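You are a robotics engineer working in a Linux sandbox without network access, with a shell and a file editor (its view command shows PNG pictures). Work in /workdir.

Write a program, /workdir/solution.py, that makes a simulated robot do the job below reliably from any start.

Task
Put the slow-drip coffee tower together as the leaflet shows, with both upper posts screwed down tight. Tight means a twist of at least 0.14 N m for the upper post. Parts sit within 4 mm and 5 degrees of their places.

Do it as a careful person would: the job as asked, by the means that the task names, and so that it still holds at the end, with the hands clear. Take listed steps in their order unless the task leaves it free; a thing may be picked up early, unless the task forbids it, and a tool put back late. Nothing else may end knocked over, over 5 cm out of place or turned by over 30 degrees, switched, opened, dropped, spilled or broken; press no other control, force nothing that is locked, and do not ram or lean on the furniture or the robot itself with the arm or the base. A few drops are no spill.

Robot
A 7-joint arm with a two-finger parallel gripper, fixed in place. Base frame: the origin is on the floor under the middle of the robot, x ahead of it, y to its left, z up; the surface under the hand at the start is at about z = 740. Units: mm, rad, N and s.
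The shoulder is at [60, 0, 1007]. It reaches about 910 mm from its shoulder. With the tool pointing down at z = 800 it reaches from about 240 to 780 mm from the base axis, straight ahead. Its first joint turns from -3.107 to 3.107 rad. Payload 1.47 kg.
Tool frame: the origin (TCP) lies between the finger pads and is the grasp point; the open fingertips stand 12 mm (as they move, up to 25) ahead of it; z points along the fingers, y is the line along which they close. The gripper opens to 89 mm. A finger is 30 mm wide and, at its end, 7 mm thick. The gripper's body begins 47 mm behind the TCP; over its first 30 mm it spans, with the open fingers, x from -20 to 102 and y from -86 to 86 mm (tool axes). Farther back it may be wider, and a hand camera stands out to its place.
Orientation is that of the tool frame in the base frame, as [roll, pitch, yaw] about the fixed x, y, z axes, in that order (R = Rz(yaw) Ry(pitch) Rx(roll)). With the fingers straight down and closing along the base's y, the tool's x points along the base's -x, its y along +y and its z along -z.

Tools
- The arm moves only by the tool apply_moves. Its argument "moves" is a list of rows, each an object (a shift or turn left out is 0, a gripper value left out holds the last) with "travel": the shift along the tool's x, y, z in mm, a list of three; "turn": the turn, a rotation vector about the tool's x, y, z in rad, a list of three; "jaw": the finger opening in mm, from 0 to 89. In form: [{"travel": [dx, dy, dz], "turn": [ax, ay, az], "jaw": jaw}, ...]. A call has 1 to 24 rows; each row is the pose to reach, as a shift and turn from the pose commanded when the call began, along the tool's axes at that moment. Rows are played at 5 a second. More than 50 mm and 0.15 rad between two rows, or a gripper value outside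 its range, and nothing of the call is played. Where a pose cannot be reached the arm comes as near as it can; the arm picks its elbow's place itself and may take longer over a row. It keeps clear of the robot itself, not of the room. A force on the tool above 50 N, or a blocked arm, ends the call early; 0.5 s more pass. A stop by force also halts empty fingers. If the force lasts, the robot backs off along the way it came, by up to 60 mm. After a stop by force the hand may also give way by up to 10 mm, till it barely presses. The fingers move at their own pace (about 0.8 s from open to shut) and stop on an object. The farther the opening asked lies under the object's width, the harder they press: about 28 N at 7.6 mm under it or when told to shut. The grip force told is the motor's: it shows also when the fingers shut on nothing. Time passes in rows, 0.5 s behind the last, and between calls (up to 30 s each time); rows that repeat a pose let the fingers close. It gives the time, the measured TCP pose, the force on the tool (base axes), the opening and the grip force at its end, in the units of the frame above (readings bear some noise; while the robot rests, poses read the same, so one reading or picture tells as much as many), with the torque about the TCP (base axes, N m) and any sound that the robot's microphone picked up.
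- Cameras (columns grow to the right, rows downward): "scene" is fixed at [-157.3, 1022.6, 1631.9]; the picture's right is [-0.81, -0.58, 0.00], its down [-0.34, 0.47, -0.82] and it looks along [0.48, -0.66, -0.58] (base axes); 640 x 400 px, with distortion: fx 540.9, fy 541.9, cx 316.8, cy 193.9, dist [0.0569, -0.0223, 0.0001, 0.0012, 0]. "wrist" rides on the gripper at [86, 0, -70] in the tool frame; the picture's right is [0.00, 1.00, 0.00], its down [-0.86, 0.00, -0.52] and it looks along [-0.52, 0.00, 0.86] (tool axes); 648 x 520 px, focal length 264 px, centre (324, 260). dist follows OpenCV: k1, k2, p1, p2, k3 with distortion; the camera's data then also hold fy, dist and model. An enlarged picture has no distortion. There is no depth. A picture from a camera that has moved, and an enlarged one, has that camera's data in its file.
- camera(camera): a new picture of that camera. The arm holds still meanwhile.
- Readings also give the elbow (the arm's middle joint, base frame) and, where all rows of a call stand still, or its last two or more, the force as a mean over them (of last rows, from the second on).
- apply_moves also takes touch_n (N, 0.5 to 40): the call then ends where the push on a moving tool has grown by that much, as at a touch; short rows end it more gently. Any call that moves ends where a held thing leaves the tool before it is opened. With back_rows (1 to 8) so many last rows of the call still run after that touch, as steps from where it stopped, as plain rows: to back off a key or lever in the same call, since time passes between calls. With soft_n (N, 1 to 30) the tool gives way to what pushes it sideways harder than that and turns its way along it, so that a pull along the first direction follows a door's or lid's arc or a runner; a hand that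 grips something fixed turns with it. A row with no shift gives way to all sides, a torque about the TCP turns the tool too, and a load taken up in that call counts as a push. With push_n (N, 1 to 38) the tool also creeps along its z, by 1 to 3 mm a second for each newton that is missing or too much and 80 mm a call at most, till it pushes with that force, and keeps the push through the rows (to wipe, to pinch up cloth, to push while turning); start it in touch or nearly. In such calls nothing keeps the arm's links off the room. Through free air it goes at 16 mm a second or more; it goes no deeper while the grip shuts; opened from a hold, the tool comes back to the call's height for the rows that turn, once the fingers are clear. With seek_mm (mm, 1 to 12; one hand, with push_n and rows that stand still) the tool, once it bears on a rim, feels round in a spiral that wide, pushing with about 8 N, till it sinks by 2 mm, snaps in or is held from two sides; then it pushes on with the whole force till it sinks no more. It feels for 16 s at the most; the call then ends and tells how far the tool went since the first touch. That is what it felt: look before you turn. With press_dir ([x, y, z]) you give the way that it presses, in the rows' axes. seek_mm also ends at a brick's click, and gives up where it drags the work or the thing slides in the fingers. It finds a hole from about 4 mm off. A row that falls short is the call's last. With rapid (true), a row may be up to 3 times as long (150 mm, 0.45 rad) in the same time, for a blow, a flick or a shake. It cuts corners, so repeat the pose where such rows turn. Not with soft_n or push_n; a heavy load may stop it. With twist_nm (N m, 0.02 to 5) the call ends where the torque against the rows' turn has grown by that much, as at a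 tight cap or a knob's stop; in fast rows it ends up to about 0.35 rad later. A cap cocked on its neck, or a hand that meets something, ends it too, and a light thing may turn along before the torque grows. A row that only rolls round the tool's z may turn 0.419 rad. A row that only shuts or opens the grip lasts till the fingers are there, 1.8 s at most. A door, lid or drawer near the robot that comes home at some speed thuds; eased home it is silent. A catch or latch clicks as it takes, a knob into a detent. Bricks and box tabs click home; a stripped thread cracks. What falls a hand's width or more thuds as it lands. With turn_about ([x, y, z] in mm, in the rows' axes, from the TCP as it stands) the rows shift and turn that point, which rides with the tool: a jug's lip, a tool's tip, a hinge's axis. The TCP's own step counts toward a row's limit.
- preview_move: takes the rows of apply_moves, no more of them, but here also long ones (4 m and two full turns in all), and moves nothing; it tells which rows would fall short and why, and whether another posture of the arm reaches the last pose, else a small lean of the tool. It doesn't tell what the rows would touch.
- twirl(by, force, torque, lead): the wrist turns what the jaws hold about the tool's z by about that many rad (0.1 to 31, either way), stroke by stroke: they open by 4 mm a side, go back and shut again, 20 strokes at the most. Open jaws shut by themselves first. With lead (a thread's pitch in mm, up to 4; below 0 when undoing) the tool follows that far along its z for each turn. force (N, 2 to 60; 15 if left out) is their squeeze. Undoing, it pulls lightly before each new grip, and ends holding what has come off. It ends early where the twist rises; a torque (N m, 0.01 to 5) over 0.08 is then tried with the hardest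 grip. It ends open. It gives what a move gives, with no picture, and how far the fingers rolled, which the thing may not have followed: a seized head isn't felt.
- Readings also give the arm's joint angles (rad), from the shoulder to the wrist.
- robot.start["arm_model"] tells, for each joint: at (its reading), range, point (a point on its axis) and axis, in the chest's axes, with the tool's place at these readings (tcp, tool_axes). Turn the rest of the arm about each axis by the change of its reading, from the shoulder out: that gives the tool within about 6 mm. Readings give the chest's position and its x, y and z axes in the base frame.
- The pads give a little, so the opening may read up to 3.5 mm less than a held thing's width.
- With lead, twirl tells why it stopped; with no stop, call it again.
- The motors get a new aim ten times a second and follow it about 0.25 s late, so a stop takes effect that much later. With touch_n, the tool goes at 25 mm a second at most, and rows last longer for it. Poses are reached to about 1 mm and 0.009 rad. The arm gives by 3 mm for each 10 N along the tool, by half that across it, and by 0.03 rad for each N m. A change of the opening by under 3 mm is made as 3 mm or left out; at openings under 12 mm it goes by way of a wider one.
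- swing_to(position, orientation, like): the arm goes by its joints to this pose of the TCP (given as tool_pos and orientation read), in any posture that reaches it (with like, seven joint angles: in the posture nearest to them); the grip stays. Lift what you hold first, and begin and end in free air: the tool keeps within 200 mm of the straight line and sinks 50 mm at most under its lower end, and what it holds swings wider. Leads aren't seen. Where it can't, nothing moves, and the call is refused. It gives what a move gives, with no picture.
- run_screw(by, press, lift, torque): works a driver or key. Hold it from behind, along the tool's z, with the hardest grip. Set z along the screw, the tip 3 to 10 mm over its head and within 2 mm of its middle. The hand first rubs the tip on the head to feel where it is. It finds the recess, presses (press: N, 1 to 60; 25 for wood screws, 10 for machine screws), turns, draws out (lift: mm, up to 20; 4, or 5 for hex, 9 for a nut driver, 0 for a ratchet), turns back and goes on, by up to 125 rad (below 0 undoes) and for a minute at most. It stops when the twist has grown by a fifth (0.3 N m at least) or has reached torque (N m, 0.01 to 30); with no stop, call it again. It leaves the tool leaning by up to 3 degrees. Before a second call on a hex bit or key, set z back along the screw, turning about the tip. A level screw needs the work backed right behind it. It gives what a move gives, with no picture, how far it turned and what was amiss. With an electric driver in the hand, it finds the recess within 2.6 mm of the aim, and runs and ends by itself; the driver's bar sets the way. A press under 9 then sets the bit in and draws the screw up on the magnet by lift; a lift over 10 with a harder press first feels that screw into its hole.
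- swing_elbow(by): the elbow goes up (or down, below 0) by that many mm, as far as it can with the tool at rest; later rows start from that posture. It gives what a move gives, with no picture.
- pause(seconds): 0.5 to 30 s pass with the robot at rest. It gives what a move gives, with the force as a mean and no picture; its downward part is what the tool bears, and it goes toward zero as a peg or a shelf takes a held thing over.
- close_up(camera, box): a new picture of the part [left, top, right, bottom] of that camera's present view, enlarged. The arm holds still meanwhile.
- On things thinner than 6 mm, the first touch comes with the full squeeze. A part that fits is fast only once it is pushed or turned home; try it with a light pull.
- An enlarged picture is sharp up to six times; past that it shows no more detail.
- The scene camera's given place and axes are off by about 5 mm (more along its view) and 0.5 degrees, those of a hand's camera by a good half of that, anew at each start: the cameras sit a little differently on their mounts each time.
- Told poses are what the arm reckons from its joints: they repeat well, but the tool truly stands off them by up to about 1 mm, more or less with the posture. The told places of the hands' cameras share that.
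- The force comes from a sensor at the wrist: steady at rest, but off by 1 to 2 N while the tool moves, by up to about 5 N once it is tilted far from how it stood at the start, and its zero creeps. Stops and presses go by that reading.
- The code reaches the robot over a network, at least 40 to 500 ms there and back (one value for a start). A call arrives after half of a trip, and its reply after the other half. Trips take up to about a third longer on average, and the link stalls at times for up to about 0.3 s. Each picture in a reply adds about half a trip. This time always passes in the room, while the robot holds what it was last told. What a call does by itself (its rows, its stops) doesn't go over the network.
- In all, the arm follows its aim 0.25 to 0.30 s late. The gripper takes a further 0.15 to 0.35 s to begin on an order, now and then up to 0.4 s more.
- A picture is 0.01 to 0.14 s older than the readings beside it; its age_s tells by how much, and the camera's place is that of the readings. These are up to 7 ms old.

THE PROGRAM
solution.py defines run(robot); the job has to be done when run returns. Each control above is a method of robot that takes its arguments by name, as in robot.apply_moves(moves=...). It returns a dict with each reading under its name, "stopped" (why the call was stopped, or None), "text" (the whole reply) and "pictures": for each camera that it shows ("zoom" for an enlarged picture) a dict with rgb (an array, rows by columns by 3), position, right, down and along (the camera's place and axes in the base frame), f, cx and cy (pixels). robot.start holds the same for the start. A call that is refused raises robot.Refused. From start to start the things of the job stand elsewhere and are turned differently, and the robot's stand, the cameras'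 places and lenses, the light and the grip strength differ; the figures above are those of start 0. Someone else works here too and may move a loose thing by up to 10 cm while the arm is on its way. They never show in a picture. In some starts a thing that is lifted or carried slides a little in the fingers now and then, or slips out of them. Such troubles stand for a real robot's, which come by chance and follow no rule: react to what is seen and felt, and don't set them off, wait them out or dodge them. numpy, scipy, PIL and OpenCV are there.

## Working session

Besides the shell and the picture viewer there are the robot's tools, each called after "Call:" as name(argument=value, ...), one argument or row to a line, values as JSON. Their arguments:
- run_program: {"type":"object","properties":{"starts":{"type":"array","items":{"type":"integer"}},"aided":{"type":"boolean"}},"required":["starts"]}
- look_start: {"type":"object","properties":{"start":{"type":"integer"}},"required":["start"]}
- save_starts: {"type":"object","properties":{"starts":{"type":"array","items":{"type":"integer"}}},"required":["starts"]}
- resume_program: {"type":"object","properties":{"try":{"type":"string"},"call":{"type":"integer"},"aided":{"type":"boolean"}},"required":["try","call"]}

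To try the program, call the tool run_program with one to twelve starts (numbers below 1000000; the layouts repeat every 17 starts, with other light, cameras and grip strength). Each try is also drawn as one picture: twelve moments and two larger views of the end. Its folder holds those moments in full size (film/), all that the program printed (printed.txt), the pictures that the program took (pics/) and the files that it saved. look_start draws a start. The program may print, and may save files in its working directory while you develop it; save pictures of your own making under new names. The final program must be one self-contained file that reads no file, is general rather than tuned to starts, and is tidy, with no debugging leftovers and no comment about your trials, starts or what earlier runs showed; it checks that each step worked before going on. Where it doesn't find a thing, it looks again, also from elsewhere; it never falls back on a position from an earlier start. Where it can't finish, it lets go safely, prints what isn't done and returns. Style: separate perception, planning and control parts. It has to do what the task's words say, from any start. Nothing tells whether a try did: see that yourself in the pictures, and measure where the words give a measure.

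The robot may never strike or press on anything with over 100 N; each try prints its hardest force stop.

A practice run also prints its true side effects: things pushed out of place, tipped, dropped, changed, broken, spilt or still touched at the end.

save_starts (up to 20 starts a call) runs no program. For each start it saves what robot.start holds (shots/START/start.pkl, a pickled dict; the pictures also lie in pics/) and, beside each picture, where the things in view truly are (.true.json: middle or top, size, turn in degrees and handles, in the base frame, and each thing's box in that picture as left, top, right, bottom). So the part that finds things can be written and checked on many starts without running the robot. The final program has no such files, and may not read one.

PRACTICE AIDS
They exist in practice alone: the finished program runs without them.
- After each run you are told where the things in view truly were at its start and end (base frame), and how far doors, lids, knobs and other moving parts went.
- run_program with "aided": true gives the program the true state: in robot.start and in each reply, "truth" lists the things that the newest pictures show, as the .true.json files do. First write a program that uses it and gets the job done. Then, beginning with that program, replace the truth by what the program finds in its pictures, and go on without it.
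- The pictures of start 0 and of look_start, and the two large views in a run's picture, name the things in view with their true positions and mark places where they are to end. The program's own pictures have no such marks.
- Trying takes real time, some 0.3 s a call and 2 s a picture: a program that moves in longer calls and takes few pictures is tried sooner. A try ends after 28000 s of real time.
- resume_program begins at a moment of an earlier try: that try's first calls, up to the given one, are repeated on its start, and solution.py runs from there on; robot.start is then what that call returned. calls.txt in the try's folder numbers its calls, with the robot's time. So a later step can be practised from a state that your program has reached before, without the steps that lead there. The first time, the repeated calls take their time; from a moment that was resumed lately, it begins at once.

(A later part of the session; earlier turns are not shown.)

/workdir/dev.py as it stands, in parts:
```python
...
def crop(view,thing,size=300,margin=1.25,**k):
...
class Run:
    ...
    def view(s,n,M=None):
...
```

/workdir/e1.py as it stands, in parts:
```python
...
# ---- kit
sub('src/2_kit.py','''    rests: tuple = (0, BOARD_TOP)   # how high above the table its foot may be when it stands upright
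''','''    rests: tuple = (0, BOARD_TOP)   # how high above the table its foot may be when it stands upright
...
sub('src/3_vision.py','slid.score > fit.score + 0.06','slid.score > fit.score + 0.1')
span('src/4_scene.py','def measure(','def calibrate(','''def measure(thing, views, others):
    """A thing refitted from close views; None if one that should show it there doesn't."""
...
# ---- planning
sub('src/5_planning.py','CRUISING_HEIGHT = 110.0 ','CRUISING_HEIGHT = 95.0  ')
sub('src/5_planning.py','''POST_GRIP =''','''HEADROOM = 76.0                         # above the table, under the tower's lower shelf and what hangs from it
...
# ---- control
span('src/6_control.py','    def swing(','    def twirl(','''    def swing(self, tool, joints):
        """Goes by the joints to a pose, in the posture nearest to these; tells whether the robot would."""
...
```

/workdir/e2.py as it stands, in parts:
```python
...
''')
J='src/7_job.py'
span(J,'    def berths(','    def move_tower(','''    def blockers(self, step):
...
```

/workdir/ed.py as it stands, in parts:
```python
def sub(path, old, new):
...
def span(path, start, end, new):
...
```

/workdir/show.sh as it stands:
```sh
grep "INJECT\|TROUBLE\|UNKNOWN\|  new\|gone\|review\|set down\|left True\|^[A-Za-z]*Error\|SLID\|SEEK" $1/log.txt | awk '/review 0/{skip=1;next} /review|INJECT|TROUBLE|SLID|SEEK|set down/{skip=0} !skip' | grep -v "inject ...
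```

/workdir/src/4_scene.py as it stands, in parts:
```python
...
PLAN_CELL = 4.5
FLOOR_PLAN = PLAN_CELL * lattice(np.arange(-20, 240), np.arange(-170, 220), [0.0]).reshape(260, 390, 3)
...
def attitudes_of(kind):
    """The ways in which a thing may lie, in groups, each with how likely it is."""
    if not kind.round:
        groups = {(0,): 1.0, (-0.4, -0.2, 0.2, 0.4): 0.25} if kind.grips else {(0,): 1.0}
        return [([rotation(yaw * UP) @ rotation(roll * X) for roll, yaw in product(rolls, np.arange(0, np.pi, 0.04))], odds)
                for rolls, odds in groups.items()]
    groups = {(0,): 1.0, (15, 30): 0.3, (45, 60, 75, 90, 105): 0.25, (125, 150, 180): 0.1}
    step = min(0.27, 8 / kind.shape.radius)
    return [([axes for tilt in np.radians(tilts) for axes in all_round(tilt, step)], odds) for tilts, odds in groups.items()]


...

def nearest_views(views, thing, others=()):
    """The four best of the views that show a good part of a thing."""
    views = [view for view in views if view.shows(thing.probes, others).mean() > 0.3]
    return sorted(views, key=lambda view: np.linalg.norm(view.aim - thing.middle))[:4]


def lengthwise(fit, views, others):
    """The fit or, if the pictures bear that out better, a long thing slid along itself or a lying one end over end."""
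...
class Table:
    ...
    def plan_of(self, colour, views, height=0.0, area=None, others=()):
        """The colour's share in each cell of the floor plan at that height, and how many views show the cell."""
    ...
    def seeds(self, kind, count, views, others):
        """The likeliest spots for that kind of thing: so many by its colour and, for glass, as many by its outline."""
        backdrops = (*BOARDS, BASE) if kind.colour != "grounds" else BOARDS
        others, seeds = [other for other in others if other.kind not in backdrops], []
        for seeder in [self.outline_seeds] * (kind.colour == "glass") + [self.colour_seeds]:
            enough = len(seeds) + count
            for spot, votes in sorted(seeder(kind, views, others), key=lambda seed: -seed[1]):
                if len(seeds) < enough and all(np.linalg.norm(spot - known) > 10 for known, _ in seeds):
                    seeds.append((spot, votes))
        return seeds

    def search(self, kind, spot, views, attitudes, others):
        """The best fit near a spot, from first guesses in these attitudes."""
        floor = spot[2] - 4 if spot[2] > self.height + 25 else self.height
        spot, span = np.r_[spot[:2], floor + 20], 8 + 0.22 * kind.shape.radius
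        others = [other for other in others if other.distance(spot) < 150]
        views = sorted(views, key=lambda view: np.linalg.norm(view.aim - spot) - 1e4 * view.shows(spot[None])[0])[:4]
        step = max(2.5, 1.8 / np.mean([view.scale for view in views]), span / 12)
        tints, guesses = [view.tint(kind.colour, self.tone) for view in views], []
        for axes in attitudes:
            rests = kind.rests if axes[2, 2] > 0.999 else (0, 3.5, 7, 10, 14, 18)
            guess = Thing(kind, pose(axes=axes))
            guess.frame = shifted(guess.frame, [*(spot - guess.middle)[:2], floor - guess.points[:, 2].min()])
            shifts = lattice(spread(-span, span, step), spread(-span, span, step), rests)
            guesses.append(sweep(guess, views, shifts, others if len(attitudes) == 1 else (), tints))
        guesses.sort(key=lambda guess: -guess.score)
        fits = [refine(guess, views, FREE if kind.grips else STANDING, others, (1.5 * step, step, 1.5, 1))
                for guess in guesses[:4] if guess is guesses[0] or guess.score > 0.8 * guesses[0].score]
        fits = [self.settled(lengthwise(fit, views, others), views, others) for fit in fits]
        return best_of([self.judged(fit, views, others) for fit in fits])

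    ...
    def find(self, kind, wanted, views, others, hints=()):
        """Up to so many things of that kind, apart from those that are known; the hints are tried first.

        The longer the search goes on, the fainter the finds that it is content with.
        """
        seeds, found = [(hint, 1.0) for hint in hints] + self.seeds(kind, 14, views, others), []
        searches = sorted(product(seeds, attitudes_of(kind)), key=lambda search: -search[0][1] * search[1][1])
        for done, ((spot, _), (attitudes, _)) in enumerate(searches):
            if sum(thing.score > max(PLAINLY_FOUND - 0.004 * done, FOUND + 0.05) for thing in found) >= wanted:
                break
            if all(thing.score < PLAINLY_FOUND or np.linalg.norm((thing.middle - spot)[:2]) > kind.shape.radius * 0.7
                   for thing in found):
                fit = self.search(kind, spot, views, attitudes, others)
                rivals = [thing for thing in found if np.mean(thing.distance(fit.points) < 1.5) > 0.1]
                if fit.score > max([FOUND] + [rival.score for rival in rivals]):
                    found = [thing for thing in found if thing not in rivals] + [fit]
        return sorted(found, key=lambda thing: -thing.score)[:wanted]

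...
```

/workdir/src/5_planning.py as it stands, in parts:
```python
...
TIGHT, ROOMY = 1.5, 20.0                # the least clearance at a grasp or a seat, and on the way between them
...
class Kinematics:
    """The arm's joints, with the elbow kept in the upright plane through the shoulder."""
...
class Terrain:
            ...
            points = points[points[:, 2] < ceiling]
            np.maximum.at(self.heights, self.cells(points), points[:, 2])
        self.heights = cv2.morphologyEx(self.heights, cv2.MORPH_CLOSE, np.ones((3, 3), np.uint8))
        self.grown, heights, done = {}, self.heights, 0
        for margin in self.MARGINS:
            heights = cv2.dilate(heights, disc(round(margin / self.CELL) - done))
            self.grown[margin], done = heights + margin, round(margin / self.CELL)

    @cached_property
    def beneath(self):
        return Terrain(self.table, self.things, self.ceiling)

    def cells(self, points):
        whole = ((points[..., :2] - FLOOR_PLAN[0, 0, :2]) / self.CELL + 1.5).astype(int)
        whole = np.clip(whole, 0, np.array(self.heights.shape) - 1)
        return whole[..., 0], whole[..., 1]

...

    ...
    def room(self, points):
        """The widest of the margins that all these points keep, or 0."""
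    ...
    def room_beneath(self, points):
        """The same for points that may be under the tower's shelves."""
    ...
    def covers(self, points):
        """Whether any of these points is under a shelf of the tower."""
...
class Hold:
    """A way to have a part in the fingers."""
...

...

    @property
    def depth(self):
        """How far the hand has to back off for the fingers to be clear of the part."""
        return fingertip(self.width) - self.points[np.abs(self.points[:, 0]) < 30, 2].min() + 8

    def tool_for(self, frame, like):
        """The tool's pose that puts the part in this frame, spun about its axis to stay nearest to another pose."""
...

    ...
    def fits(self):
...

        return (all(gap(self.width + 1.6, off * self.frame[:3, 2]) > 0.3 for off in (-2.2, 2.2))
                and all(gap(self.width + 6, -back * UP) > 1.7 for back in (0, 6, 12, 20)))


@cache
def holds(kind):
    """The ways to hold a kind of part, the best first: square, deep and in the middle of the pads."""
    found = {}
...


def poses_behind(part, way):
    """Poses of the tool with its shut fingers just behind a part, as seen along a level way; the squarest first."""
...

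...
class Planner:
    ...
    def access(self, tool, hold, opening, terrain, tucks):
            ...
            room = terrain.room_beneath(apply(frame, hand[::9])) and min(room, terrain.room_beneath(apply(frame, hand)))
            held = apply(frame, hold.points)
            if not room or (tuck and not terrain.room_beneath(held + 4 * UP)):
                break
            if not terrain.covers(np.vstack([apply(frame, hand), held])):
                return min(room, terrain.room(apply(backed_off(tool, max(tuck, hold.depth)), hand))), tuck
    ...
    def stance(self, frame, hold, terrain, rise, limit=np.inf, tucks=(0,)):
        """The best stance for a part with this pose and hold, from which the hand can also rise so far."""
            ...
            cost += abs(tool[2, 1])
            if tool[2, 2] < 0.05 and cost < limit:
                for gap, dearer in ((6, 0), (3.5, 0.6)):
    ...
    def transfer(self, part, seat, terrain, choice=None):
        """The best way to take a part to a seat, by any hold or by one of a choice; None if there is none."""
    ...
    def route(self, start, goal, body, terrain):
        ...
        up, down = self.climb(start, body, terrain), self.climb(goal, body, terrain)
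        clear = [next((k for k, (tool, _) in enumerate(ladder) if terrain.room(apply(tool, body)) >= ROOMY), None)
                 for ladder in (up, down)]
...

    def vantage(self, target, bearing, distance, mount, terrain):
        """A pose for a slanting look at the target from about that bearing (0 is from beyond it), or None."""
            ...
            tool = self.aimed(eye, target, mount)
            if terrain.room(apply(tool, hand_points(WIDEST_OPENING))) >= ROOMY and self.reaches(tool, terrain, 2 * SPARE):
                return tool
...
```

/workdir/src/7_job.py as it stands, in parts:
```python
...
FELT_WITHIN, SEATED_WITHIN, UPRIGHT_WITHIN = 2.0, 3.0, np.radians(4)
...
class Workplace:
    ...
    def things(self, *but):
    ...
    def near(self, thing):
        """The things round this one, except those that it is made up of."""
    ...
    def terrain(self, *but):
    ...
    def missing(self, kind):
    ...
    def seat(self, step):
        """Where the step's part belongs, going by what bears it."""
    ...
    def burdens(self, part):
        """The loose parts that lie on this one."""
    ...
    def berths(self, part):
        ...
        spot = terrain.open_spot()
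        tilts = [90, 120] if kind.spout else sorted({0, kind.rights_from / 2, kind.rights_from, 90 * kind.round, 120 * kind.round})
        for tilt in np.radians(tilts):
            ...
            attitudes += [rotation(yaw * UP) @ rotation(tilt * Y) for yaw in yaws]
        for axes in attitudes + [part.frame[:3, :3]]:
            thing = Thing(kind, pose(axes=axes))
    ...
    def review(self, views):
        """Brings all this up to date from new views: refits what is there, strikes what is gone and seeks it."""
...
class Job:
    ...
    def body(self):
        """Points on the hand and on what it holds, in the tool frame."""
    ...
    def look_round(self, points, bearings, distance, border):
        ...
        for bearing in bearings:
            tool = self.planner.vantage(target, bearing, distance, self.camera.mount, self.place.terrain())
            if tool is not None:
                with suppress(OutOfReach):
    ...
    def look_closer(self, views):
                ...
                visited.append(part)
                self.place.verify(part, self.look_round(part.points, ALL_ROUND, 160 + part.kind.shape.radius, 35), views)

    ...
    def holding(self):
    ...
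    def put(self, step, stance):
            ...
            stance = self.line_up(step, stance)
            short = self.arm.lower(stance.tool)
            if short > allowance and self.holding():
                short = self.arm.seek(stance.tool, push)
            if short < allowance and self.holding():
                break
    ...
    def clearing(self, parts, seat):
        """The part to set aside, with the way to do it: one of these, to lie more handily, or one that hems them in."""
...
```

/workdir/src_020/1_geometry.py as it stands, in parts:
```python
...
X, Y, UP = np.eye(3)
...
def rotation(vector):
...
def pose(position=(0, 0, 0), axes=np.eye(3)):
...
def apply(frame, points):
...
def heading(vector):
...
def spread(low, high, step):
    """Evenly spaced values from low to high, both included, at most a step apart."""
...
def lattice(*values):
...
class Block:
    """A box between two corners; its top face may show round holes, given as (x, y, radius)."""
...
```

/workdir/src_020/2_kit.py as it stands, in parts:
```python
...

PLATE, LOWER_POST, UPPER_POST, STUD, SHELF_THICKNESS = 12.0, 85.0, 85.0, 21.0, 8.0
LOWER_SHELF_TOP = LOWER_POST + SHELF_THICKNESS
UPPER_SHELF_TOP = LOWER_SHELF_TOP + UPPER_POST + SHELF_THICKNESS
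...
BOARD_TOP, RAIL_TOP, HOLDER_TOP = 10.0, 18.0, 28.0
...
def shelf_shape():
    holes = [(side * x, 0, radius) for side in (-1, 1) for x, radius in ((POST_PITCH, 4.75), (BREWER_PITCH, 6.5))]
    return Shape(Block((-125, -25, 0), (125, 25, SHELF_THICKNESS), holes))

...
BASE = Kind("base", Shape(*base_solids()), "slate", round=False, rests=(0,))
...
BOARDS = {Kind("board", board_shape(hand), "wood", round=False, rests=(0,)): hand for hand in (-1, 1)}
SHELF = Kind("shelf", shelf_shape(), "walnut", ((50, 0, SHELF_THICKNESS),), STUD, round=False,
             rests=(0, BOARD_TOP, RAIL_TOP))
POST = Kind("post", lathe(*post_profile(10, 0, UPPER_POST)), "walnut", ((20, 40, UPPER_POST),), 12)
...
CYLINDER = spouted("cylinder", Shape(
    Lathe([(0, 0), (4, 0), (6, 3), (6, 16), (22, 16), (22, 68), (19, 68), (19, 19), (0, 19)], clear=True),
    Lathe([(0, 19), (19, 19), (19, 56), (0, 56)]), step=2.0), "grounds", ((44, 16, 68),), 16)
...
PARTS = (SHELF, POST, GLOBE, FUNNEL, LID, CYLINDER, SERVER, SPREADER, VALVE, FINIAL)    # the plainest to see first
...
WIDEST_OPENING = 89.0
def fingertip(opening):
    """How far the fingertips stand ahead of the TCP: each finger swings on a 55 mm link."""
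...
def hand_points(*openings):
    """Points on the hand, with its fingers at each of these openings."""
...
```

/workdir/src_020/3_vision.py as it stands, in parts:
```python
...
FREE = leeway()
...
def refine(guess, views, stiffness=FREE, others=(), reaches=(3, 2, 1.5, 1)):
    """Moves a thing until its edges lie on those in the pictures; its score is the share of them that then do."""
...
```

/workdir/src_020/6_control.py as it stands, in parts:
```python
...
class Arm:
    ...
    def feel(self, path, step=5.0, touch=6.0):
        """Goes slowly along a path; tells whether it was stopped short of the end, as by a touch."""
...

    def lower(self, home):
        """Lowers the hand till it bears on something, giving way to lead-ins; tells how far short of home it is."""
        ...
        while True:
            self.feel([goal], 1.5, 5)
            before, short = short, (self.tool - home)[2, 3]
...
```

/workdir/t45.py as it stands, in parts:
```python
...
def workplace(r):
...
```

```bash
cd /workdir && pkill -f t23.py; for s in 102 109 115 116 117 118 125 129 130; do echo "== $s $(ls runs/022_start$s | tr '\n' ' ' | cut -c1-100)"; tail -n1 runs/022_start$s/log.txt 2>/dev/null| cut -c1-120; done; df -h /workdir | tail -1; dmesg 2>/dev/null | grep -i "killed" | tail -3 | cut -c1-200; grep -h -B6 -A2 SEEK runs/022_start1{07,14}/log.txt | cut -c1-150
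```

```text
== 102 before0.pkl log.txt pics printed.txt solution.py survey.pkl 
[1355 279 c456] STEP finial -108.0
== 109 before0.pkl log.txt pics printed.txt solution.py survey.pkl 
[1428 382 c488] STEP valve 45.0
== 115 before0.pkl before2.pkl before4.pkl before5.pkl log.txt pics printed.txt solution.py survey.pkl trou
[1650 328 c458] review 4 views 113-116 base [384.55 467.18 740.05] mount [-0.76 -0.93  0.96] missing ['shelf']
== 116 before0.pkl log.txt pics printed.txt solution.py survey.pkl 
[1237 213 c429] STEP valve -45.0
== 117 before0.pkl before2.pkl log.txt pics printed.txt solution.py survey.pkl trouble2.pkl 
[851 136 c304] STEP post 108.0
== 118 before0.pkl before2.pkl log.txt pics printed.txt solution.py survey.pkl trouble2.pkl 
[797 137 c274]   NOTE: the twist at the wrist rose to the torque asked for ['fingers rolled: 0.873', 'strokes: 2'] [0.0,
== 125 before0.pkl before2.pkl log.txt pics printed.txt solution.py survey.pkl trouble2.pkl 
[1276 187 c379] STEP spreader -45.0
== 129 before0.pkl before2.pkl log.txt pics printed.txt solution.py survey.pkl trouble2.pkl 
[1033 180 c351] STEP cylinder 45.0
== 130 before0.pkl log.txt pics printed.txt solution.py survey.pkl 
[878 102 c289] STEP cylinder -45.0
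/dev/vda        252G  4.7G   77G   6% /
[807 128 c308]     taken 19.5
[816 129 c313]     measure base [82, 83] d [ 0.13 -0.07  0.12] [ 0. -0. -0.] score 0.52
[816 130 c314]     hand 84 d [-0.8   0.29 -0.47] [0.2 0.3 0.1] score 0.69
[823 130 c317]     hand 85 d [0.16 0.71 0.79] [0.1 0.2 0. ] score 0.72
[829 130 c320]     lower from [-0.92 -0.18 19.52] to [0.18 0.72 9.02] calls 2 19.5
[836 130 c321]   NOTE: stopped in row 4: it sank and bears again, or is held from two sides; the commanded pose is now the measured one ['the tool wen
[836 130 c321]     SEEK 10.0 to [-1.32 -2.98  3.02] 19.1
[842 130 c324]     seated True d [-1.19 -2.32  0.  ] [ 0. -0.  0.] score 0.62
[916 158 c328]   NOTE: None ['fingers rolled: 18.675', 'strokes: 7'] [-1.0, 0.4, -0.6] [462.4, 498.3, 900.6] 29.2
--
[1032 160 c353]     taken 42.8
[1042 161 c359]     measure shelf [91, 92] d [-0.35 -1.31 -0.39] [ 0.  -0.  -0.4] score 0.84
[1042 161 c360]     hand 93 d [-0.93  0.75  1.62] [-0.  -0.2  0. ] score 0.72
[1048 161 c363]     hand 94 d [-0.27  0.   -0.25] [-0.  0. -0.] score 0.71
[1054 161 c366]     lower from [ 0.17  0.64 23.11] to [-0.33 -0.36 12.31] calls 2 42.8
[1057 161 c367]   NOTE: stopped in row 4: it sank and bears again, or is held from two sides; the commanded pose is now the measured one ['the tool we
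[1057 161 c367]     SEEK 10.0 to [-0.33 -0.36 -0.89] 42.8
[1062 162 c370]     seated True d [ 0.27  0.36 -0.03] [0. 0. 0.] score 0.70
[1062 162 c370] STEP cylinder 45.0
--
[1074 146 c318]     taken 42.6
[1084 146 c324]     measure shelf [87, 88] d [0.01 0.53 0.02] [ 0.  -0.  -0.5] score 0.86
[1084 146 c325]     hand 89 d [-0.82  0.17  0.97] [ 0.1 -0.1 -0. ] score 0.71
[1090 147 c328]     hand 90 d [-0.33  0.05 -0.31] [0.  0.1 0. ] score 0.71
[1097 147 c331]     lower from [ 0.2   0.21 22.53] to [-0.3  -0.29 12.03] calls 2 42.6
[1115 147 c332]   NOTE: None ['the tool went since the first touch: [-4.2, 0.2, -0.1]'] [-0.2, 0.2, 8.6] [440.8, -32.5, 876.5] 42.6
[1115 147 c332]     SEEK 10.0 to [-4.7   0.01 -0.57] 42.6
[1120 147 c335]     seated True d [-0.24  0.11  0.  ] [-0.  0. -0.] score 0.44
[1120 147 c335] STEP cylinder 45.0
```

```bash
cd /workdir && for s in 102 109 115 116 117 118 125 129 130; do echo == $s; bash show.sh runs/022_start$s; done; tail -n 32 runs/022_start115/log.txt | cut -c1-210
```

```text
== 102
[1338] SLID 123 d [-1.17 0.89 1.65] [ 0.1 1.1 -0. ] score 0.78
== 109
== 115
[203] TROUBLE a move was stopped (stopped in row 15: the held thing left the tool; the commanded pose is now t
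[235] new server [403.2 309. 762.3] tilt 0.0 score 0.61
[1622] TROUBLE a move was stopped (stopped in row 13: the held thing left the tool; the commanded pose is now 
[1650] review 4 views 113-116 missing ['shelf']
== 116
[978] SEEK 10.0 to [-0.99 0.28 -0.59] 42.9
== 117
[381] TROUBLE a funnel is not where it was [560.6 125.3 809.7] 69.2
[407] new funnel [608.7 80.2 759.1] tilt 0.0 score 0.86
[407] gone funnel [560.3 124.8 759.1] tilt 0.0 score 0.00
== 118
[183] TROUBLE a server is not where it was [224.4 425.7 836.4] 66.3
[206] new server [210.6 453.6 772.1] tilt 0.0 score 0.51
[206] gone server [223.6 425.5 772.3] tilt 0.0 score 0.00
== 125
[172] TROUBLE a server is not where it was [199.4 503.2 838.2] 66.1
[210] new server [223.9 521.9 773.4] tilt 0.0 score 0.55
[210] gone server [199.7 504.1 773.7] tilt 0.0 score 0.00
[627] SLID 67 d [ 0.41 -0.69 1.2 ] [-0. -0.9 0.1] score 0.73
[688] SLID 74 d [-3.91 0.33 19.55] [-0. -0.2 -0. ] score 0.55
[710] SEEK 10.0 to [-0.05 -0.59 7.55] 19.3
[720] SLID 78 d [-5.36 0.17 4.62] [-0. -1.5 -0. ] score 0.75
== 129
[146] TROUBLE the hand met something on its way down [768.5 124.7 880.6] 0.0
== 130
[1278 182 c344]     taken 44.0
[1296 183 c351]     measure shelf [92, 93] d [0.05 0.31 0.11] [-0. -0. -0.] score 0.76
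[1296 183 c352]     hand 94 d [ 0.56 -0.52  0.53] [-0.  -0.5 -0. ] score 0.60
[1305 183 c356]     hand 95 d [-0.31  0.03 -0.28] [-0.1 -0.  -0. ] score 0.63
[1316 183 c359]     lower from [-0.12 -0.55 23.52] to [ 0.38  0.15 -0.08] calls 2 44.0
[1322 184 c362]     seated True d [-0.27  0.33 -0.03] [-0. -0.  0.] score 0.74
[1322 184 c362] STEP spreader -45.0
[1322 192 c362]   take spreader [554.7  76.9 762. ] tilt 0.0 score 0.77 costs 1.9 0.5 1.8 foot [-0.    0.   41.42] ax [ 0.  0. -1.]
[1356 192 c371]     measure spreader [97, 98] d [-2.07  3.08  1.36] [-0. -0. -0.] score 0.85
[1365 192 c374]     taken 11.8
[1382 193 c380]     measure cylinder [99, 100] d [-0.29  1.59 -0.01] [-0. -0.  0.] score 0.77
[1382 238 c381]     hand 101 d [ 0.24 -0.79  0.22] [ 0.   0.1 -0. ] score 0.82
[1420 238 c384]     hand 102 d [-0.16 -0.   -0.14] [ 0.   0.1 -0. ] score 0.84
[1428 238 c386]     lower from [-0.54  0.23 18.84] to [-0.04  0.13  0.34] calls 1 11.8
[1433 238 c389]     seated True d [ 0.15  0.54 -0.01] [-0. -0. -0.] score 0.83
[1433 238 c389] STEP spreader 45.0
[1433 246 c389]   take spreader [  6.2 699.7 759.1] tilt 31.6 score 0.57 costs 3.8 0.9 2.0 foot [-28.05   0.    32.42] ax [ 0.87  0.   -0.5 ]
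[1469 246 c399]     measure spreader [104, 105] d [-0.55 -1.08  0.55] [0.8 0.2 0.2] score 0.80
[1477 246 c402]     taken 11.5
[1514 247 c418]     measure cylinder [106, 107] d [-0.47  0.93 -0.46] [0. 0. 0.] score 0.74
[1514 247 c419]     hand 108 d [ 0.3  -0.1   0.33] [ 0.   0.3 -0. ] score 0.49
[1530 247 c425]     swing True [ 0.62 -0.08  0.53  2.48  0.36 -0.3  -0.21] [ 1.2  -0.06  0.    2.46  0.57 -0.32 -0.42]
[1536 248 c429]     hand 109 d [ 0.03 -0.24  0.04] [-0.   0.2 -0. ] score 0.68
[1544 248 c431]     lower from [ 0.43 -0.   19.92] to [-0.07  0.3   0.32] calls 1 11.5
[1548 248 c434]     seated True d [-0.55  0.75 -0.01] [ 0. -0.  0.] score 0.81
[1548 248 c434] STEP shelf 0
[1548 248 c434]   take shelf [643.6 290.4 761.3] tilt 0.0 score 0.82 costs 1.1 1.0 0.7 foot [-0.    0.   23.62] ax [ 0.  0. -1.]
[1604 302 c443]     measure shelf [111, 112] d [-0.02  0.52  0.71] [0. 0. 0.] score 0.86
[1614 302 c446]     taken 50.0
[1622 302 c448]   NOTE: stopped in row 13: the held thing left the tool; the commanded pose is now the measured one [] [0.5, 0.3, -0.5] [509.0, 371.9, 997.4] 24.4
[1622 302 c448] TROUBLE a move was stopped (stopped in row 13: the held thing left the tool; the commanded pose is now the measured one) [509.  371.9 997.4] 24.4
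[1650 328 c458] review 4 views 113-116 base [384.55 467.18 740.05] mount [-0.76 -0.93  0.96] missing ['shelf']
```

```bash
cd /workdir && grep -B3 -A3 TROUBLE runs/022_start129/log.txt | cut -c1-330; grep " new " runs/022_start129/log.txt | awk '$NF<0.55' | cut -c1-100; sed -n '/^\[61[0-9]/,/^\[9/p' runs/022_start125/log.txt | cut -c1-170 | head -40; python3 t25.py 400 022_start115:before4:470,400,780:220
```

```text
[133 94 c74]     new valve [283.9 517.6 769.2] tilt 0.0 score 0.66
[133 94 c74]     new finial [190.4 617.9 762.6] tilt 0.0 score 0.77
[133 94 c74]     new finial [678.2  98.6 762.6] tilt 0.0 score 0.69
[146 94 c77] TROUBLE the hand met something on its way down [768.5 124.7 880.6] 0.0
[237 106 c115] review 2 views 24-35 base [456.13 415.38 740.17] mount [ 1.07 -3.17 -3.69] missing []
[237 106 c115] STEP server -45.0
[237 106 c115]   take server [199.6 435.8 769.7] tilt 26.7 score 0.56 costs 0.7 0.6 0.5 foot [-0.    0.   44.47] ax [ 0.  0. -1.]
[133 94 c74]     new base [456.  415.4 793.4] tilt 0.0 score 0.00
[133 94 c74]     new board [247.2 601.4 753.4] tilt 0.0 score 0.52
[133 94 c74]     new cylinder [835.4  43.2 761.4] tilt 91.1 score 0.54
```

View /workdir/tmp/a.png

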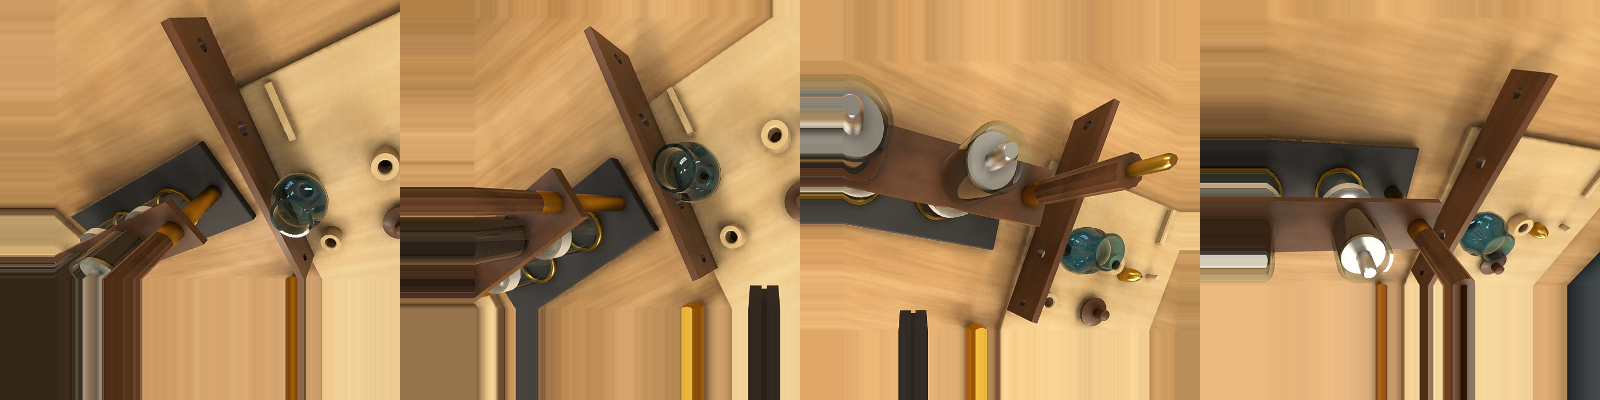

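```bash
cd /workdir && grep "new post" runs/022_start129/log.txt | cut -c1-90; grep -A26 "SLID 74" runs/022_start125/log.txt | cut -c1-190;  grep -B5 "SLID 74" runs/022_start125/log.txt | cut -c1-150
```

```text
[133 94 c74]     new post [212.9 687.4 803.1] tilt 0.0 score 0.76
[133 94 c74]     new post [762.4 121.2 803.1] tilt 0.0 score 0.73
[688 118 c250]     SLID 74 d [-3.91  0.33 19.55] [-0.  -0.2 -0. ] score 0.55
[697 118 c253]     hand 75 d [ 0.07 -0.16  0.07] [-0.1  0.2 -0. ] score 0.64
[705 118 c256]     lower from [-0.35  0.31 19.05] to [0.65 0.51 7.75] calls 2 19.3
[710 118 c257]   NOTE: stopped in row 4: it sank and bears again, or is held from two sides; the commanded pose is now the measured one ['the tool went since the first touch: [-0.8, -1.2, -0
[710 118 c257]     SEEK 10.0 to [-0.05 -0.59  7.55] 19.3
[720 119 c263]     measure base [76, 77] d [-0.63 -1.36  0.04] [ 0. -0.  0.] score 0.41
[720 119 c264]     SLID 78 d [-5.36  0.17  4.62] [-0.  -1.5 -0. ] score 0.75
[728 120 c267]     hand 79 d [ 0.07 -0.08  0.06] [0.  0.1 0. ] score 0.75
[736 120 c270]     lower from [-0.07  0.49 18.52] to [-0.67 -0.51  1.42] calls 2 19.3
[741 120 c273]     seated True d [-1.12 -1.01  0.01] [ 0. -0. -0.] score 0.61
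[816 120 c278]   NOTE: None ['fingers rolled: 18.326', 'strokes: 7'] [0.4, -0.2, 0.1] [375.3, 384.1, 902.9] 29.2
[862 120 c279]   NOTE: the twist at the wrist rose to the torque asked for ['fingers rolled: 6.72', 'strokes: 5'] [0.4, -0.2, 0.2] [375.2, 384.2, 902.3] 29.2
[875 120 c287]     measure post [81, 82] d [-0.15  0.21 -0.81] [0. 0. 0.] score 0.79
[875 120 c287] STEP post 108.0
[875 122 c287]   take post [723.4 178.6 804.3] tilt 0.0 score 0.75 costs 0.9 0.4 0.4 foot [-18.12   0.    75.61] ax [ 0.26  0.   -0.97]
[896 123 c295]     measure post [83, 84] d [-0.21 -0.46 -0.27] [0. 0. 0.] score 0.77
[905 123 c298]     taken 19.3
[915 123 c303]     measure base [85, 86] d [-0.14  0.07  0.07] [ 0. -0. -0.] score 0.55
[915 123 c304]     hand 87 d [0.04 0.07 0.03] [-0.  -0.2 -0. ] score 0.72
[923 124 c307]     hand 88 d [ 0.01 -0.15  0.02] [-0.   0.2 -0. ] score 0.72
[930 152 c310]     lower from [ 0.4   0.37 18.98] to [-0.2  -0.13  4.48] calls 2 19.3
[966 152 c313]     seated True d [-0.81 -0.86  0.  ] [ 0. -0. -0.] score 0.61
[1042 152 c317]   NOTE: None ['fingers rolled: 18.5', 'strokes: 7'] [0.3, 0.2, 0.4] [533.7, 531.7, 904.1] 29.2
[1101 152 c318]   NOTE: the twist at the wrist rose to the torque asked for ['fingers rolled: 8.151', 'strokes: 7'] [0.3, 0.2, 0.2] [535.2, 531.8, 903.7] 29.2
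[1117 153 c326]     measure post [90, 91] d [ 0.27  0.98 -0.83] [0. 0. 0.] score 0.77
[1117 153 c326] STEP cylinder -45.0
[1117 154 c326]   take cylinder [238.7 663.3 787.3] tilt 0.0 score 0.69 costs 0.6 0.4 0.5 foot [-0.    0.   65.44] ax [ 0.  0. -1.]
[646 114 c234] STEP post -108.0
[646 116 c234]   take post [178.6 723.5 804.3] tilt 0.0 score 0.77 costs 0.9 0.4 0.4 foot [-18.12   0.    75.61] ax [ 0.26  0.   -0.97]
[662 117 c240]     measure post [70, 71] d [-0.09 -0.18 -0.25] [-0.  0.  0.] score 0.77
[672 117 c243]     taken 19.3
[688 118 c249]     measure base [72, 73] d [0.1  0.11 0.02] [ 0.  -0.   0.1] score 0.41
[688 118 c250]     SLID 74 d [-3.91  0.33 19.55] [-0.  -0.2 -0. ] score 0.55
```

```bash
cd /workdir && cat > tmp/e.py <<'E'
from ed import *
sub('src/5_planning.py','''    @cached_property
    def points(self):
        return apply(self.frame, self.kind.shape.points)

    @property
    def depth(self):''','''    @property
    def points(self):
        return apply(self.frame, self.kind.shape.points)

    @cached_property
    def depth(self):''')
sub('src/5_planning.py','''            held = apply(frame, hold.points)
            if not room or (tuck and not terrain.room_beneath(held + 4 * UP)):
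                break
            if not terrain.covers(np.vstack([apply(frame, hand), held])):''','''            if not room or (tuck and not terrain.room_beneath(apply(frame, hold.points) + 4 * UP)):
                break
            if not terrain.covers(apply(frame, np.vstack([hand, hold.points]))):''')
sub('src/5_planning.py','def vantage(self, target, bearing, distance, mount, terrain):','def vantage(self, target, bearing, distance, mount, body, terrain):')
sub('src/5_planning.py','terrain.room(apply(tool, hand_points(WIDEST_OPENING))) >= ROOMY','terrain.room(apply(tool, body)) >= ROOMY')
sub('src/7_job.py','''            tool = self.planner.vantage(target, bearing, distance, self.camera.mount, self.place.terrain())
''','''            tool = self.planner.vantage(target, bearing, distance, self.camera.mount, self.body(), self.place.terrain())
''')
sub('src/7_job.py','160 + part.kind.shape.radius, 35)','200 + part.kind.shape.radius, 35)')
sub('src/6_control.py','def lower(self, home):','def lower(self, home, touch=5.0):')
sub('src/6_control.py','self.feel([goal], 1.5, 5)','self.feel([goal], 1.5, touch)')
sub('src/7_job.py','''            short = self.arm.lower(stance.tool)
''','''            short = self.arm.lower(stance.tool)
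            if allowance < short < step.kind.entry - FELT_WITHIN and self.holding():
                short = self.arm.lower(stance.tool, push)
''')
E
PYTHONPATH=. python3 tmp/e.py; cat > t47.py <<'E'
from dev import *
r=Run('022_start115','before4'); vs=[r.view(n) for n in r.views]; T=r.table; others=r.loose+r.placed
S=T.seeds(SHELF,4,vs,others); print(S); t0=time.time()
spot=S[0][0]; area=T.top&(np.linalg.norm(FLOOR_PLAN-spot,axis=2)<200); H=np.arange(4,200,PLAN_CELL*2); V=[]
for h in H:
    sh,seen=T.plan_of('walnut',vs,h,area,others); V.append(sh*np.minimum(seen/3,1))
V=np.array(V); print(time.time()-t0)
for th in (.55,.7,.85):
    k,i,j=np.nonzero(V>th); P=FLOOR_PLAN[i,j]+H[k][:,None]*UP
    l=cv2.fitLine(P.astype(np.float32),cv2.DIST_WELSCH,30,.1,.01)[:,0]; print(th,len(P),l,P.mean(0))
cv2.imwrite('tmp/a.png',cv2.resize(np.hstack([V[k][80:190,190:300] for k in (0,2,4,6,9,13)])*255,None,fx=2,fy=2,interpolation=0))
E
python3 t47.py
```

```text
[(array([562.5, 396. ,   0. ]), np.float32(0.18641989))]
0.23430991172790527
0.55 3343 [  0.75   0.66  -0.03 535.3  363.38  32.56] [532.32 372.21  42.32]
0.7 1434 [  0.75   0.66   0.01 529.6  358.9   26.71] [535.49 372.63  30.9 ]
0.85 391 [  0.74   0.67   0.   531.33 360.23  20.31] [542.49 364.98  26.76][ WARN:0@0.939] global loadsave.cpp:1063 imwrite_ Unsupported depth image for selected encoder is fallbacked to CV_8U.
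```

View /workdir/tmp/a.png

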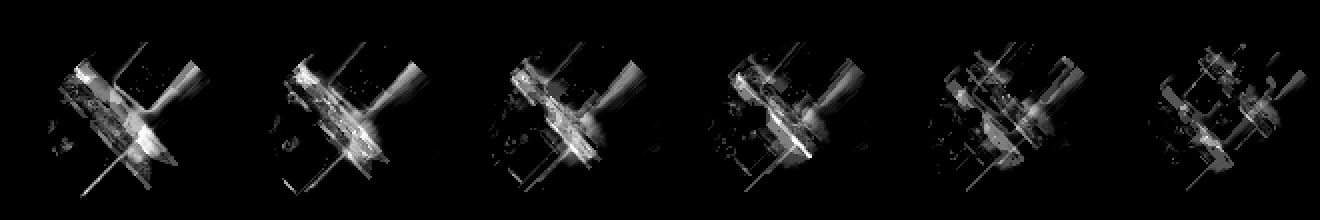

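```bash
cd /workdir && cat > tmp/e.py <<'E'
from ed import *
span('src/4_scene.py','''    if not kind.round:
        groups = {(0,): 1.0, (-0.4''','''    groups = {(0,): 1.0, (15, 30)''','''    if not kind.round:
        return [([rotation(yaw * UP) for yaw in np.arange(0, np.pi, 0.04)], 1.0)]
''')
sub('src/4_scene.py','''        backdrops = (*BOARDS, BASE) if kind.colour != "grounds" else BOARDS
        others, seeds = [other for other in others if other.kind not in backdrops], []
''','''        others, seeds = foreground(others, kind), []
''')
sub('src/4_scene.py','''def nearest_views(''','''def foreground(things, kind):
    """The things, but for the flat ones against which that kind stands out."""
    return [thing for thing in things if thing.kind not in BOARDS and (thing.kind is not BASE or kind is CYLINDER)]


def nearest_views(''')
sub('src/4_scene.py','''    def search(self, kind, spot''','''    def propped(self, kind, spot, views, others):
        """The middle of the long body of that kind's colour round a spot, and the attitudes that lie along it."""
        area, body = self.top & (np.linalg.norm(FLOOR_PLAN - spot * [1, 1, 0], axis=2) < 200), [spot * [1, 1, 0] + [X, -X]]
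        for height in range(4, 220, 9):
            share, seen = self.plan_of(kind.colour, views, height, area, foreground(others, kind))
            body.append(FLOOR_PLAN[share * np.minimum(seen / 3, 1) > 0.7] + height * UP)
        along, middle = cv2.fitLine(np.float32(np.vstack(body)), cv2.DIST_WELSCH, 30, 0.1, 0.01).reshape(2, 3)
        angles = lattice(spread(-np.pi / 2, np.pi / 2, 0.2), spread(-0.06, 0.06, 0.06) - np.arcsin(along[2]),
                         spread(-0.04, 0.04, 0.04) + heading(along))
        return middle * [1, 1, 0], Rotation.from_euler("xyz", angles).as_matrix()

    def search(self, kind, spot''')
sub('src/4_scene.py','''        searches = sorted(product(seeds, attitudes_of(kind)), key=lambda search: -search[0][1] * search[1][1])
        for done, ((spot, _), (attitudes, _)) in enumerate(searches):
''','''        searches = [(votes * odds, spot, attitudes) for spot, votes in seeds for attitudes, odds in attitudes_of(kind)]
        if kind is SHELF:
            searches += [(votes / 2, *self.propped(kind, spot, views, others)) for spot, votes in seeds[:4]]
        for done, (_, spot, attitudes) in enumerate(sorted(searches, key=lambda search: -search[0])):
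''')
sub('src/2_kit.py','rests=(0, BOARD_TOP, RAIL_TOP))','rests=(0, BOARD_TOP, RAIL_TOP), rights_from=55)')
sub('src/2_kit.py','((50, 0, SHELF_THICKNESS),)','((SHELF_WIDTH, 0, SHELF_THICKNESS),)')
sub('src/2_kit.py','Block((-125, -25, 0), (125, 25, SHELF_THICKNESS), holes)','Block((-125, -SHELF_WIDTH / 2, 0), (125, SHELF_WIDTH / 2, SHELF_THICKNESS), holes)')
sub('src/2_kit.py','''PLATE, LOWER_POST, UPPER_POST, STUD, SHELF_THICKNESS = 12.0, 85.0, 85.0, 21.0, 8.0
''','''PLATE, LOWER_POST, UPPER_POST, STUD = 12.0, 85.0, 85.0, 21.0
SHELF_WIDTH, SHELF_THICKNESS = 50.0, 8.0
''')
sub('src/5_planning.py','off * self.frame[:3, 2]) > 0.3','off * self.frame[:3, 2] * [1, 0, 1]) > 0.3')
span('src/5_planning.py','''@cache
def holds(kind):''','def poses_behind','''def side_holds(kind, offsets):
    """Holds across a part's axis; the cheapest are square, deep and in the middle of the pads."""
    found, pitches = {}, range(-165, 181, 15) if kind.round else range(-45, 46, 15)
    for (width, low, high), degrees, offset in product(kind.grips, pitches, offsets):
        pitch, tip = np.radians(degrees), fingertip(width)
        axes = rotation(pitch * Y) @ rotation(np.pi * Y)
        lowest = max(low, high - 30) if abs(degrees) < 50 else low
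        border = min(3, (high - low) / 2)
        for height, inset in product(spread(lowest + border, high - border, 12), (2, 3.5, 5.5, 7.5, 11, 17)):
            aside = offset * X if kind.round else axes @ (offset * X)
            hold = Hold(kind, pose(aside + (tip - inset) * UP - height * axes[:, 2], axes), width)
            strip = lattice([0] if kind.round else np.arange(-124, 125, 4), [0], np.arange(low + 0.25, high, 0.5))
            x, _, z = apply(hold.frame, strip).T
            on_pad = (np.abs(x) < 13.5) & (z < tip - 1.2) & (z > tip - 38)
            contact = 0.5 * on_pad.sum() * (1 if kind.round else 0.3)
            if contact >= min(6.5, high - low):
                hold.cost = (1.2 * abs(pitch) + 14 / min(contact, 24) + abs(x[on_pad].mean()) / 15
                             + abs(offset) / 40 * (not kind.round) + 0.3 * (width != kind.grips[0][0]))
                found.setdefault((width, degrees, *np.round(hold.frame[:3, 3] / 1.5)), hold)
    return list(found.values())


def face_holds(offsets):
    """Holds on both faces of a shelf that stands on its edge."""
    for side, pitch, offset, inset in product((-1, 1), np.radians(range(-30, 31, 15)), offsets, (24, 14)):
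        axes = rotation(pitch * Y) @ rotation(side * np.pi / 2 * X)
        edge = axes @ [offset, -side * SHELF_WIDTH / 2, SHELF_THICKNESS / 2]
        yield Hold(SHELF, pose((fingertip(SHELF_THICKNESS) - inset) * UP - edge, axes), SHELF_THICKNESS,
                   1.2 * abs(pitch) + 48 / inset + abs(offset) / 40)


@cache
def holds(kind):
    """The ways to hold a kind of part, the best first."""
    offsets = [0] + [side * far for far in ((6, 9, 11.5) if kind.round else (25, 50, 75, 100, 110)) for side in (-1, 1)]
    return sorted([*side_holds(kind, offsets), *face_holds(offsets * (kind is SHELF))], key=lambda hold: hold.cost)


''')
sub('src/5_planning.py','if tool[2, 2] < 0.05 and cost < limit:','if tool[2, 2] < 0.05 and abs(tool[2, 1]) < 0.8 and cost < limit:')
span('src/7_job.py','''        tilts = [90, 120] if kind.spout''','''        for axes in attitudes + [part''','''        tilts = sorted({0, kind.rights_from / 2, kind.rights_from}) * (not kind.spout) + [90, 120] * kind.round
        for tilt in np.radians(tilts):
            yaws = heading(spot) + np.radians([90, -90, 135, -135, 180, 0] if tilt or not kind.round else [0])
            attitudes += [rotation(yaw * UP) @ rotation(tilt * (Y if kind.round else X)) for yaw in yaws]
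''')
E
PYTHONPATH=. python3 tmp/e.py; cat > t48.py <<'E'
from t45 import *
# t48.py run dump : redo a review and plan the next step
r=Run(*sys.argv[1:3]); r.name=sys.argv[2]; P=workplace(r); pl=Planner(Kinematics(r.start)); vs=[r.view(n) for n in r.views]; t0=time.time()
known=P.things(); P.review(vs); br=lambda t:f'{t.kind.name} {t.middle} {t.axis} {t.score:.2f}'
new=[t for t in P.things() if t not in known]
for t in new: print('new',br(t))
for t in known:
    if t not in P.things(): print('gone',br(t))
print('missing',[k.name for k in PARTS if P.missing(k)],f'{time.time()-t0:.0f}s')
if new: cv2.imwrite('tmp/a.png',np.vstack([np.hstack([crop(v,t,300,others=P.near(t)) for v in (nearest_views(vs,t)*4)[:4]]) for t in new[:3]]))
step=next(s for s in P.steps if s not in P.placed); seat=P.seat(step); parts=[t for t in P.loose if t.kind is step.kind]
for p in parts:
    t=pl.transfer(p,seat,P.terrain(p)); print('direct',br(p),t and t.cost,[b.kind.name for b in P.burdens(p)])
job=Job.__new__(Job); job.place,job.planner=P,pl
for m,t in job.clearing(parts,seat):
    print('clear',br(m),t and (t.cost,t.hold.width,t.pick.tool[:3,2:].T,t.seat[:3,2:].T,t.place.tool[:3,2]),f'{time.time()-t0:.0f}s')
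    if t: break
E
python3 t48.py 022_start115 before4
```

```text
new shelf [524.55 347.97 775.43] [-0.58  0.65  0.49] 0.42
missing [] 17s
direct shelf [524.55 347.97 775.43] [-0.58  0.65  0.49] 0.42 None []
clear shelf [524.55 347.97 775.43] [-0.58  0.65  0.49] 0.42 (np.float64(6.626281878148731), 8.0, array([[ -0.14,   0.52,  -0.84],
       [570.19, 372.26, 797.1 ]]), array([[ -0.66,  -0.49,   0.57],
       [ 92.63, 609.45, 770.42]]), array([-0.6 , -0.12, -0.79])) 22s
```

View /workdir/tmp/a.png

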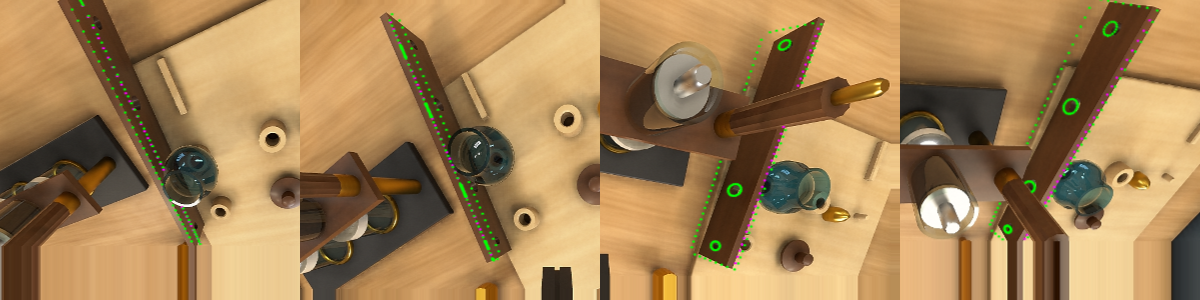

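```bash
cd /workdir && cat > t47.py <<'E'
from dev import *
r=Run('022_start115','before4'); vs=[r.view(n) for n in r.views]; T=r.table; others=r.loose+r.placed+r.boards+[r.base]
S=T.seeds(SHELF,4,vs,others); spot,A=T.propped(SHELF,S[0][0],vs,others); print(spot,len(A))
eu=lambda t:Rotation.from_matrix(t.frame[:3,:3]).as_euler('xyz')
import __main__, dev
sw=dev.sweep; G=[]
def s2(*a,**k):
    g=sw(*a,**k); G.append(g); return g
dev.sweep=s2
f=T.search(SHELF,spot,vs,A,others); print(f.middle,eu(f),f.score)
G=sorted(G[:len(A)],key=lambda g:-g.score); dev.sweep=sw
for g in G[:14]:
    f=refine(g,vs,FREE,others,(9,6,4.5,3,1.5,1)); h=lengthwise(f,vs,others); print(g.middle,eu(g),round(g.score,2),'->',f.middle,eu(f),round(f.score,2),round(h.score,2),h.middle)
E
python3 t47.py
```

```text
[533.17 360.46   0.  ] 153
[413.15 261.3  774.46] [-1.04 -0.    0.73] 0.4361224759184632
[518.14 348.44 781.11] [-0.98  0.    0.76] 0.8 -> [519.3  350.64 781.13] [-1.04  0.01  0.74] 0.4 0.4 [519.3  350.64 781.13]
[515.14 348.44 780.25] [-0.98 -0.06  0.72] 0.78 -> [514.88 347.59 780.06] [-1.04 -0.    0.73] 0.42 0.42 [514.88 347.59 780.06]
[518.14 345.44 780.25] [-0.98 -0.06  0.76] 0.74 -> [517.99 348.1  778.35] [-1.   -0.03  0.76] 0.26 0.37 [584.28 409.41 780.09]
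[527.16 360.46 777.56] [-0.98  0.06  0.76] 0.74 -> [526.98 359.25 778.93] [-1.04  0.04  0.75] 0.36 0.41 [512.81 345.13 780.8 ]
[524.15 345.44 777.11] [-0.98  0.    0.72] 0.73 -> [525.48 348.05 776.38] [-1.05 -0.    0.73] 0.44 0.44 [525.48 348.05 776.38]
[530.16 345.44 775.1 ] [1.57 0.   0.72] 0.7 -> [528.54 344.26 775.28] [1.57 0.   0.73] 0.76 0.76 [528.54 344.26 775.28]
[521.15 348.44 777.56] [-0.98  0.06  0.72] 0.7 -> [522.94 350.51 778.29] [-1.04  0.04  0.71] 0.26 0.39 [458.44 295.64 782.14]
[530.16 342.43 772.4 ] [-1.37  0.    0.72] 0.68 -> [529.71 342.86 770.65] [-1.42  0.    0.73] 0.44 0.44 [529.71 342.86 770.65]
[527.16 345.44 772.23] [ 1.57 -0.06  0.68] 0.68 -> [528.53 344.26 775.28] [1.57 0.   0.73] 0.76 0.76 [528.53 344.26 775.28]
[506.12 339.43 780.25] [-0.98 -0.06  0.68] 0.68 -> [506.53 340.45 779.64] [-1.04 -0.04  0.7 ] 0.32 0.39 [410.59 259.18 774.32]
[527.16 345.44 779.23] [-1.57 -0.06  0.76] 0.68 -> [528.76 344.31 775.19] [-1.57 -0.    0.73] 0.75 0.75 [528.76 344.31 775.19]
[524.15 351.45 777.11] [-0.98  0.    0.68] 0.67 -> [523.5  350.55 778.83] [-1.04  0.02  0.7 ] 0.25 0.37 [422.6  265.38 780.03]
[530.16 345.44 775.1 ] [-1.57  0.    0.72] 0.67 -> [528.76 344.31 775.19] [-1.57 -0.    0.73] 0.75 0.75 [528.76 344.31 775.19]
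[530.16 342.43 772.53] [-1.37 -0.06  0.76] 0.65 -> [530.   342.77 772.79] [-1.57 -0.03  0.75] 0.54 0.66 [528.99 343.99 774.71]
```

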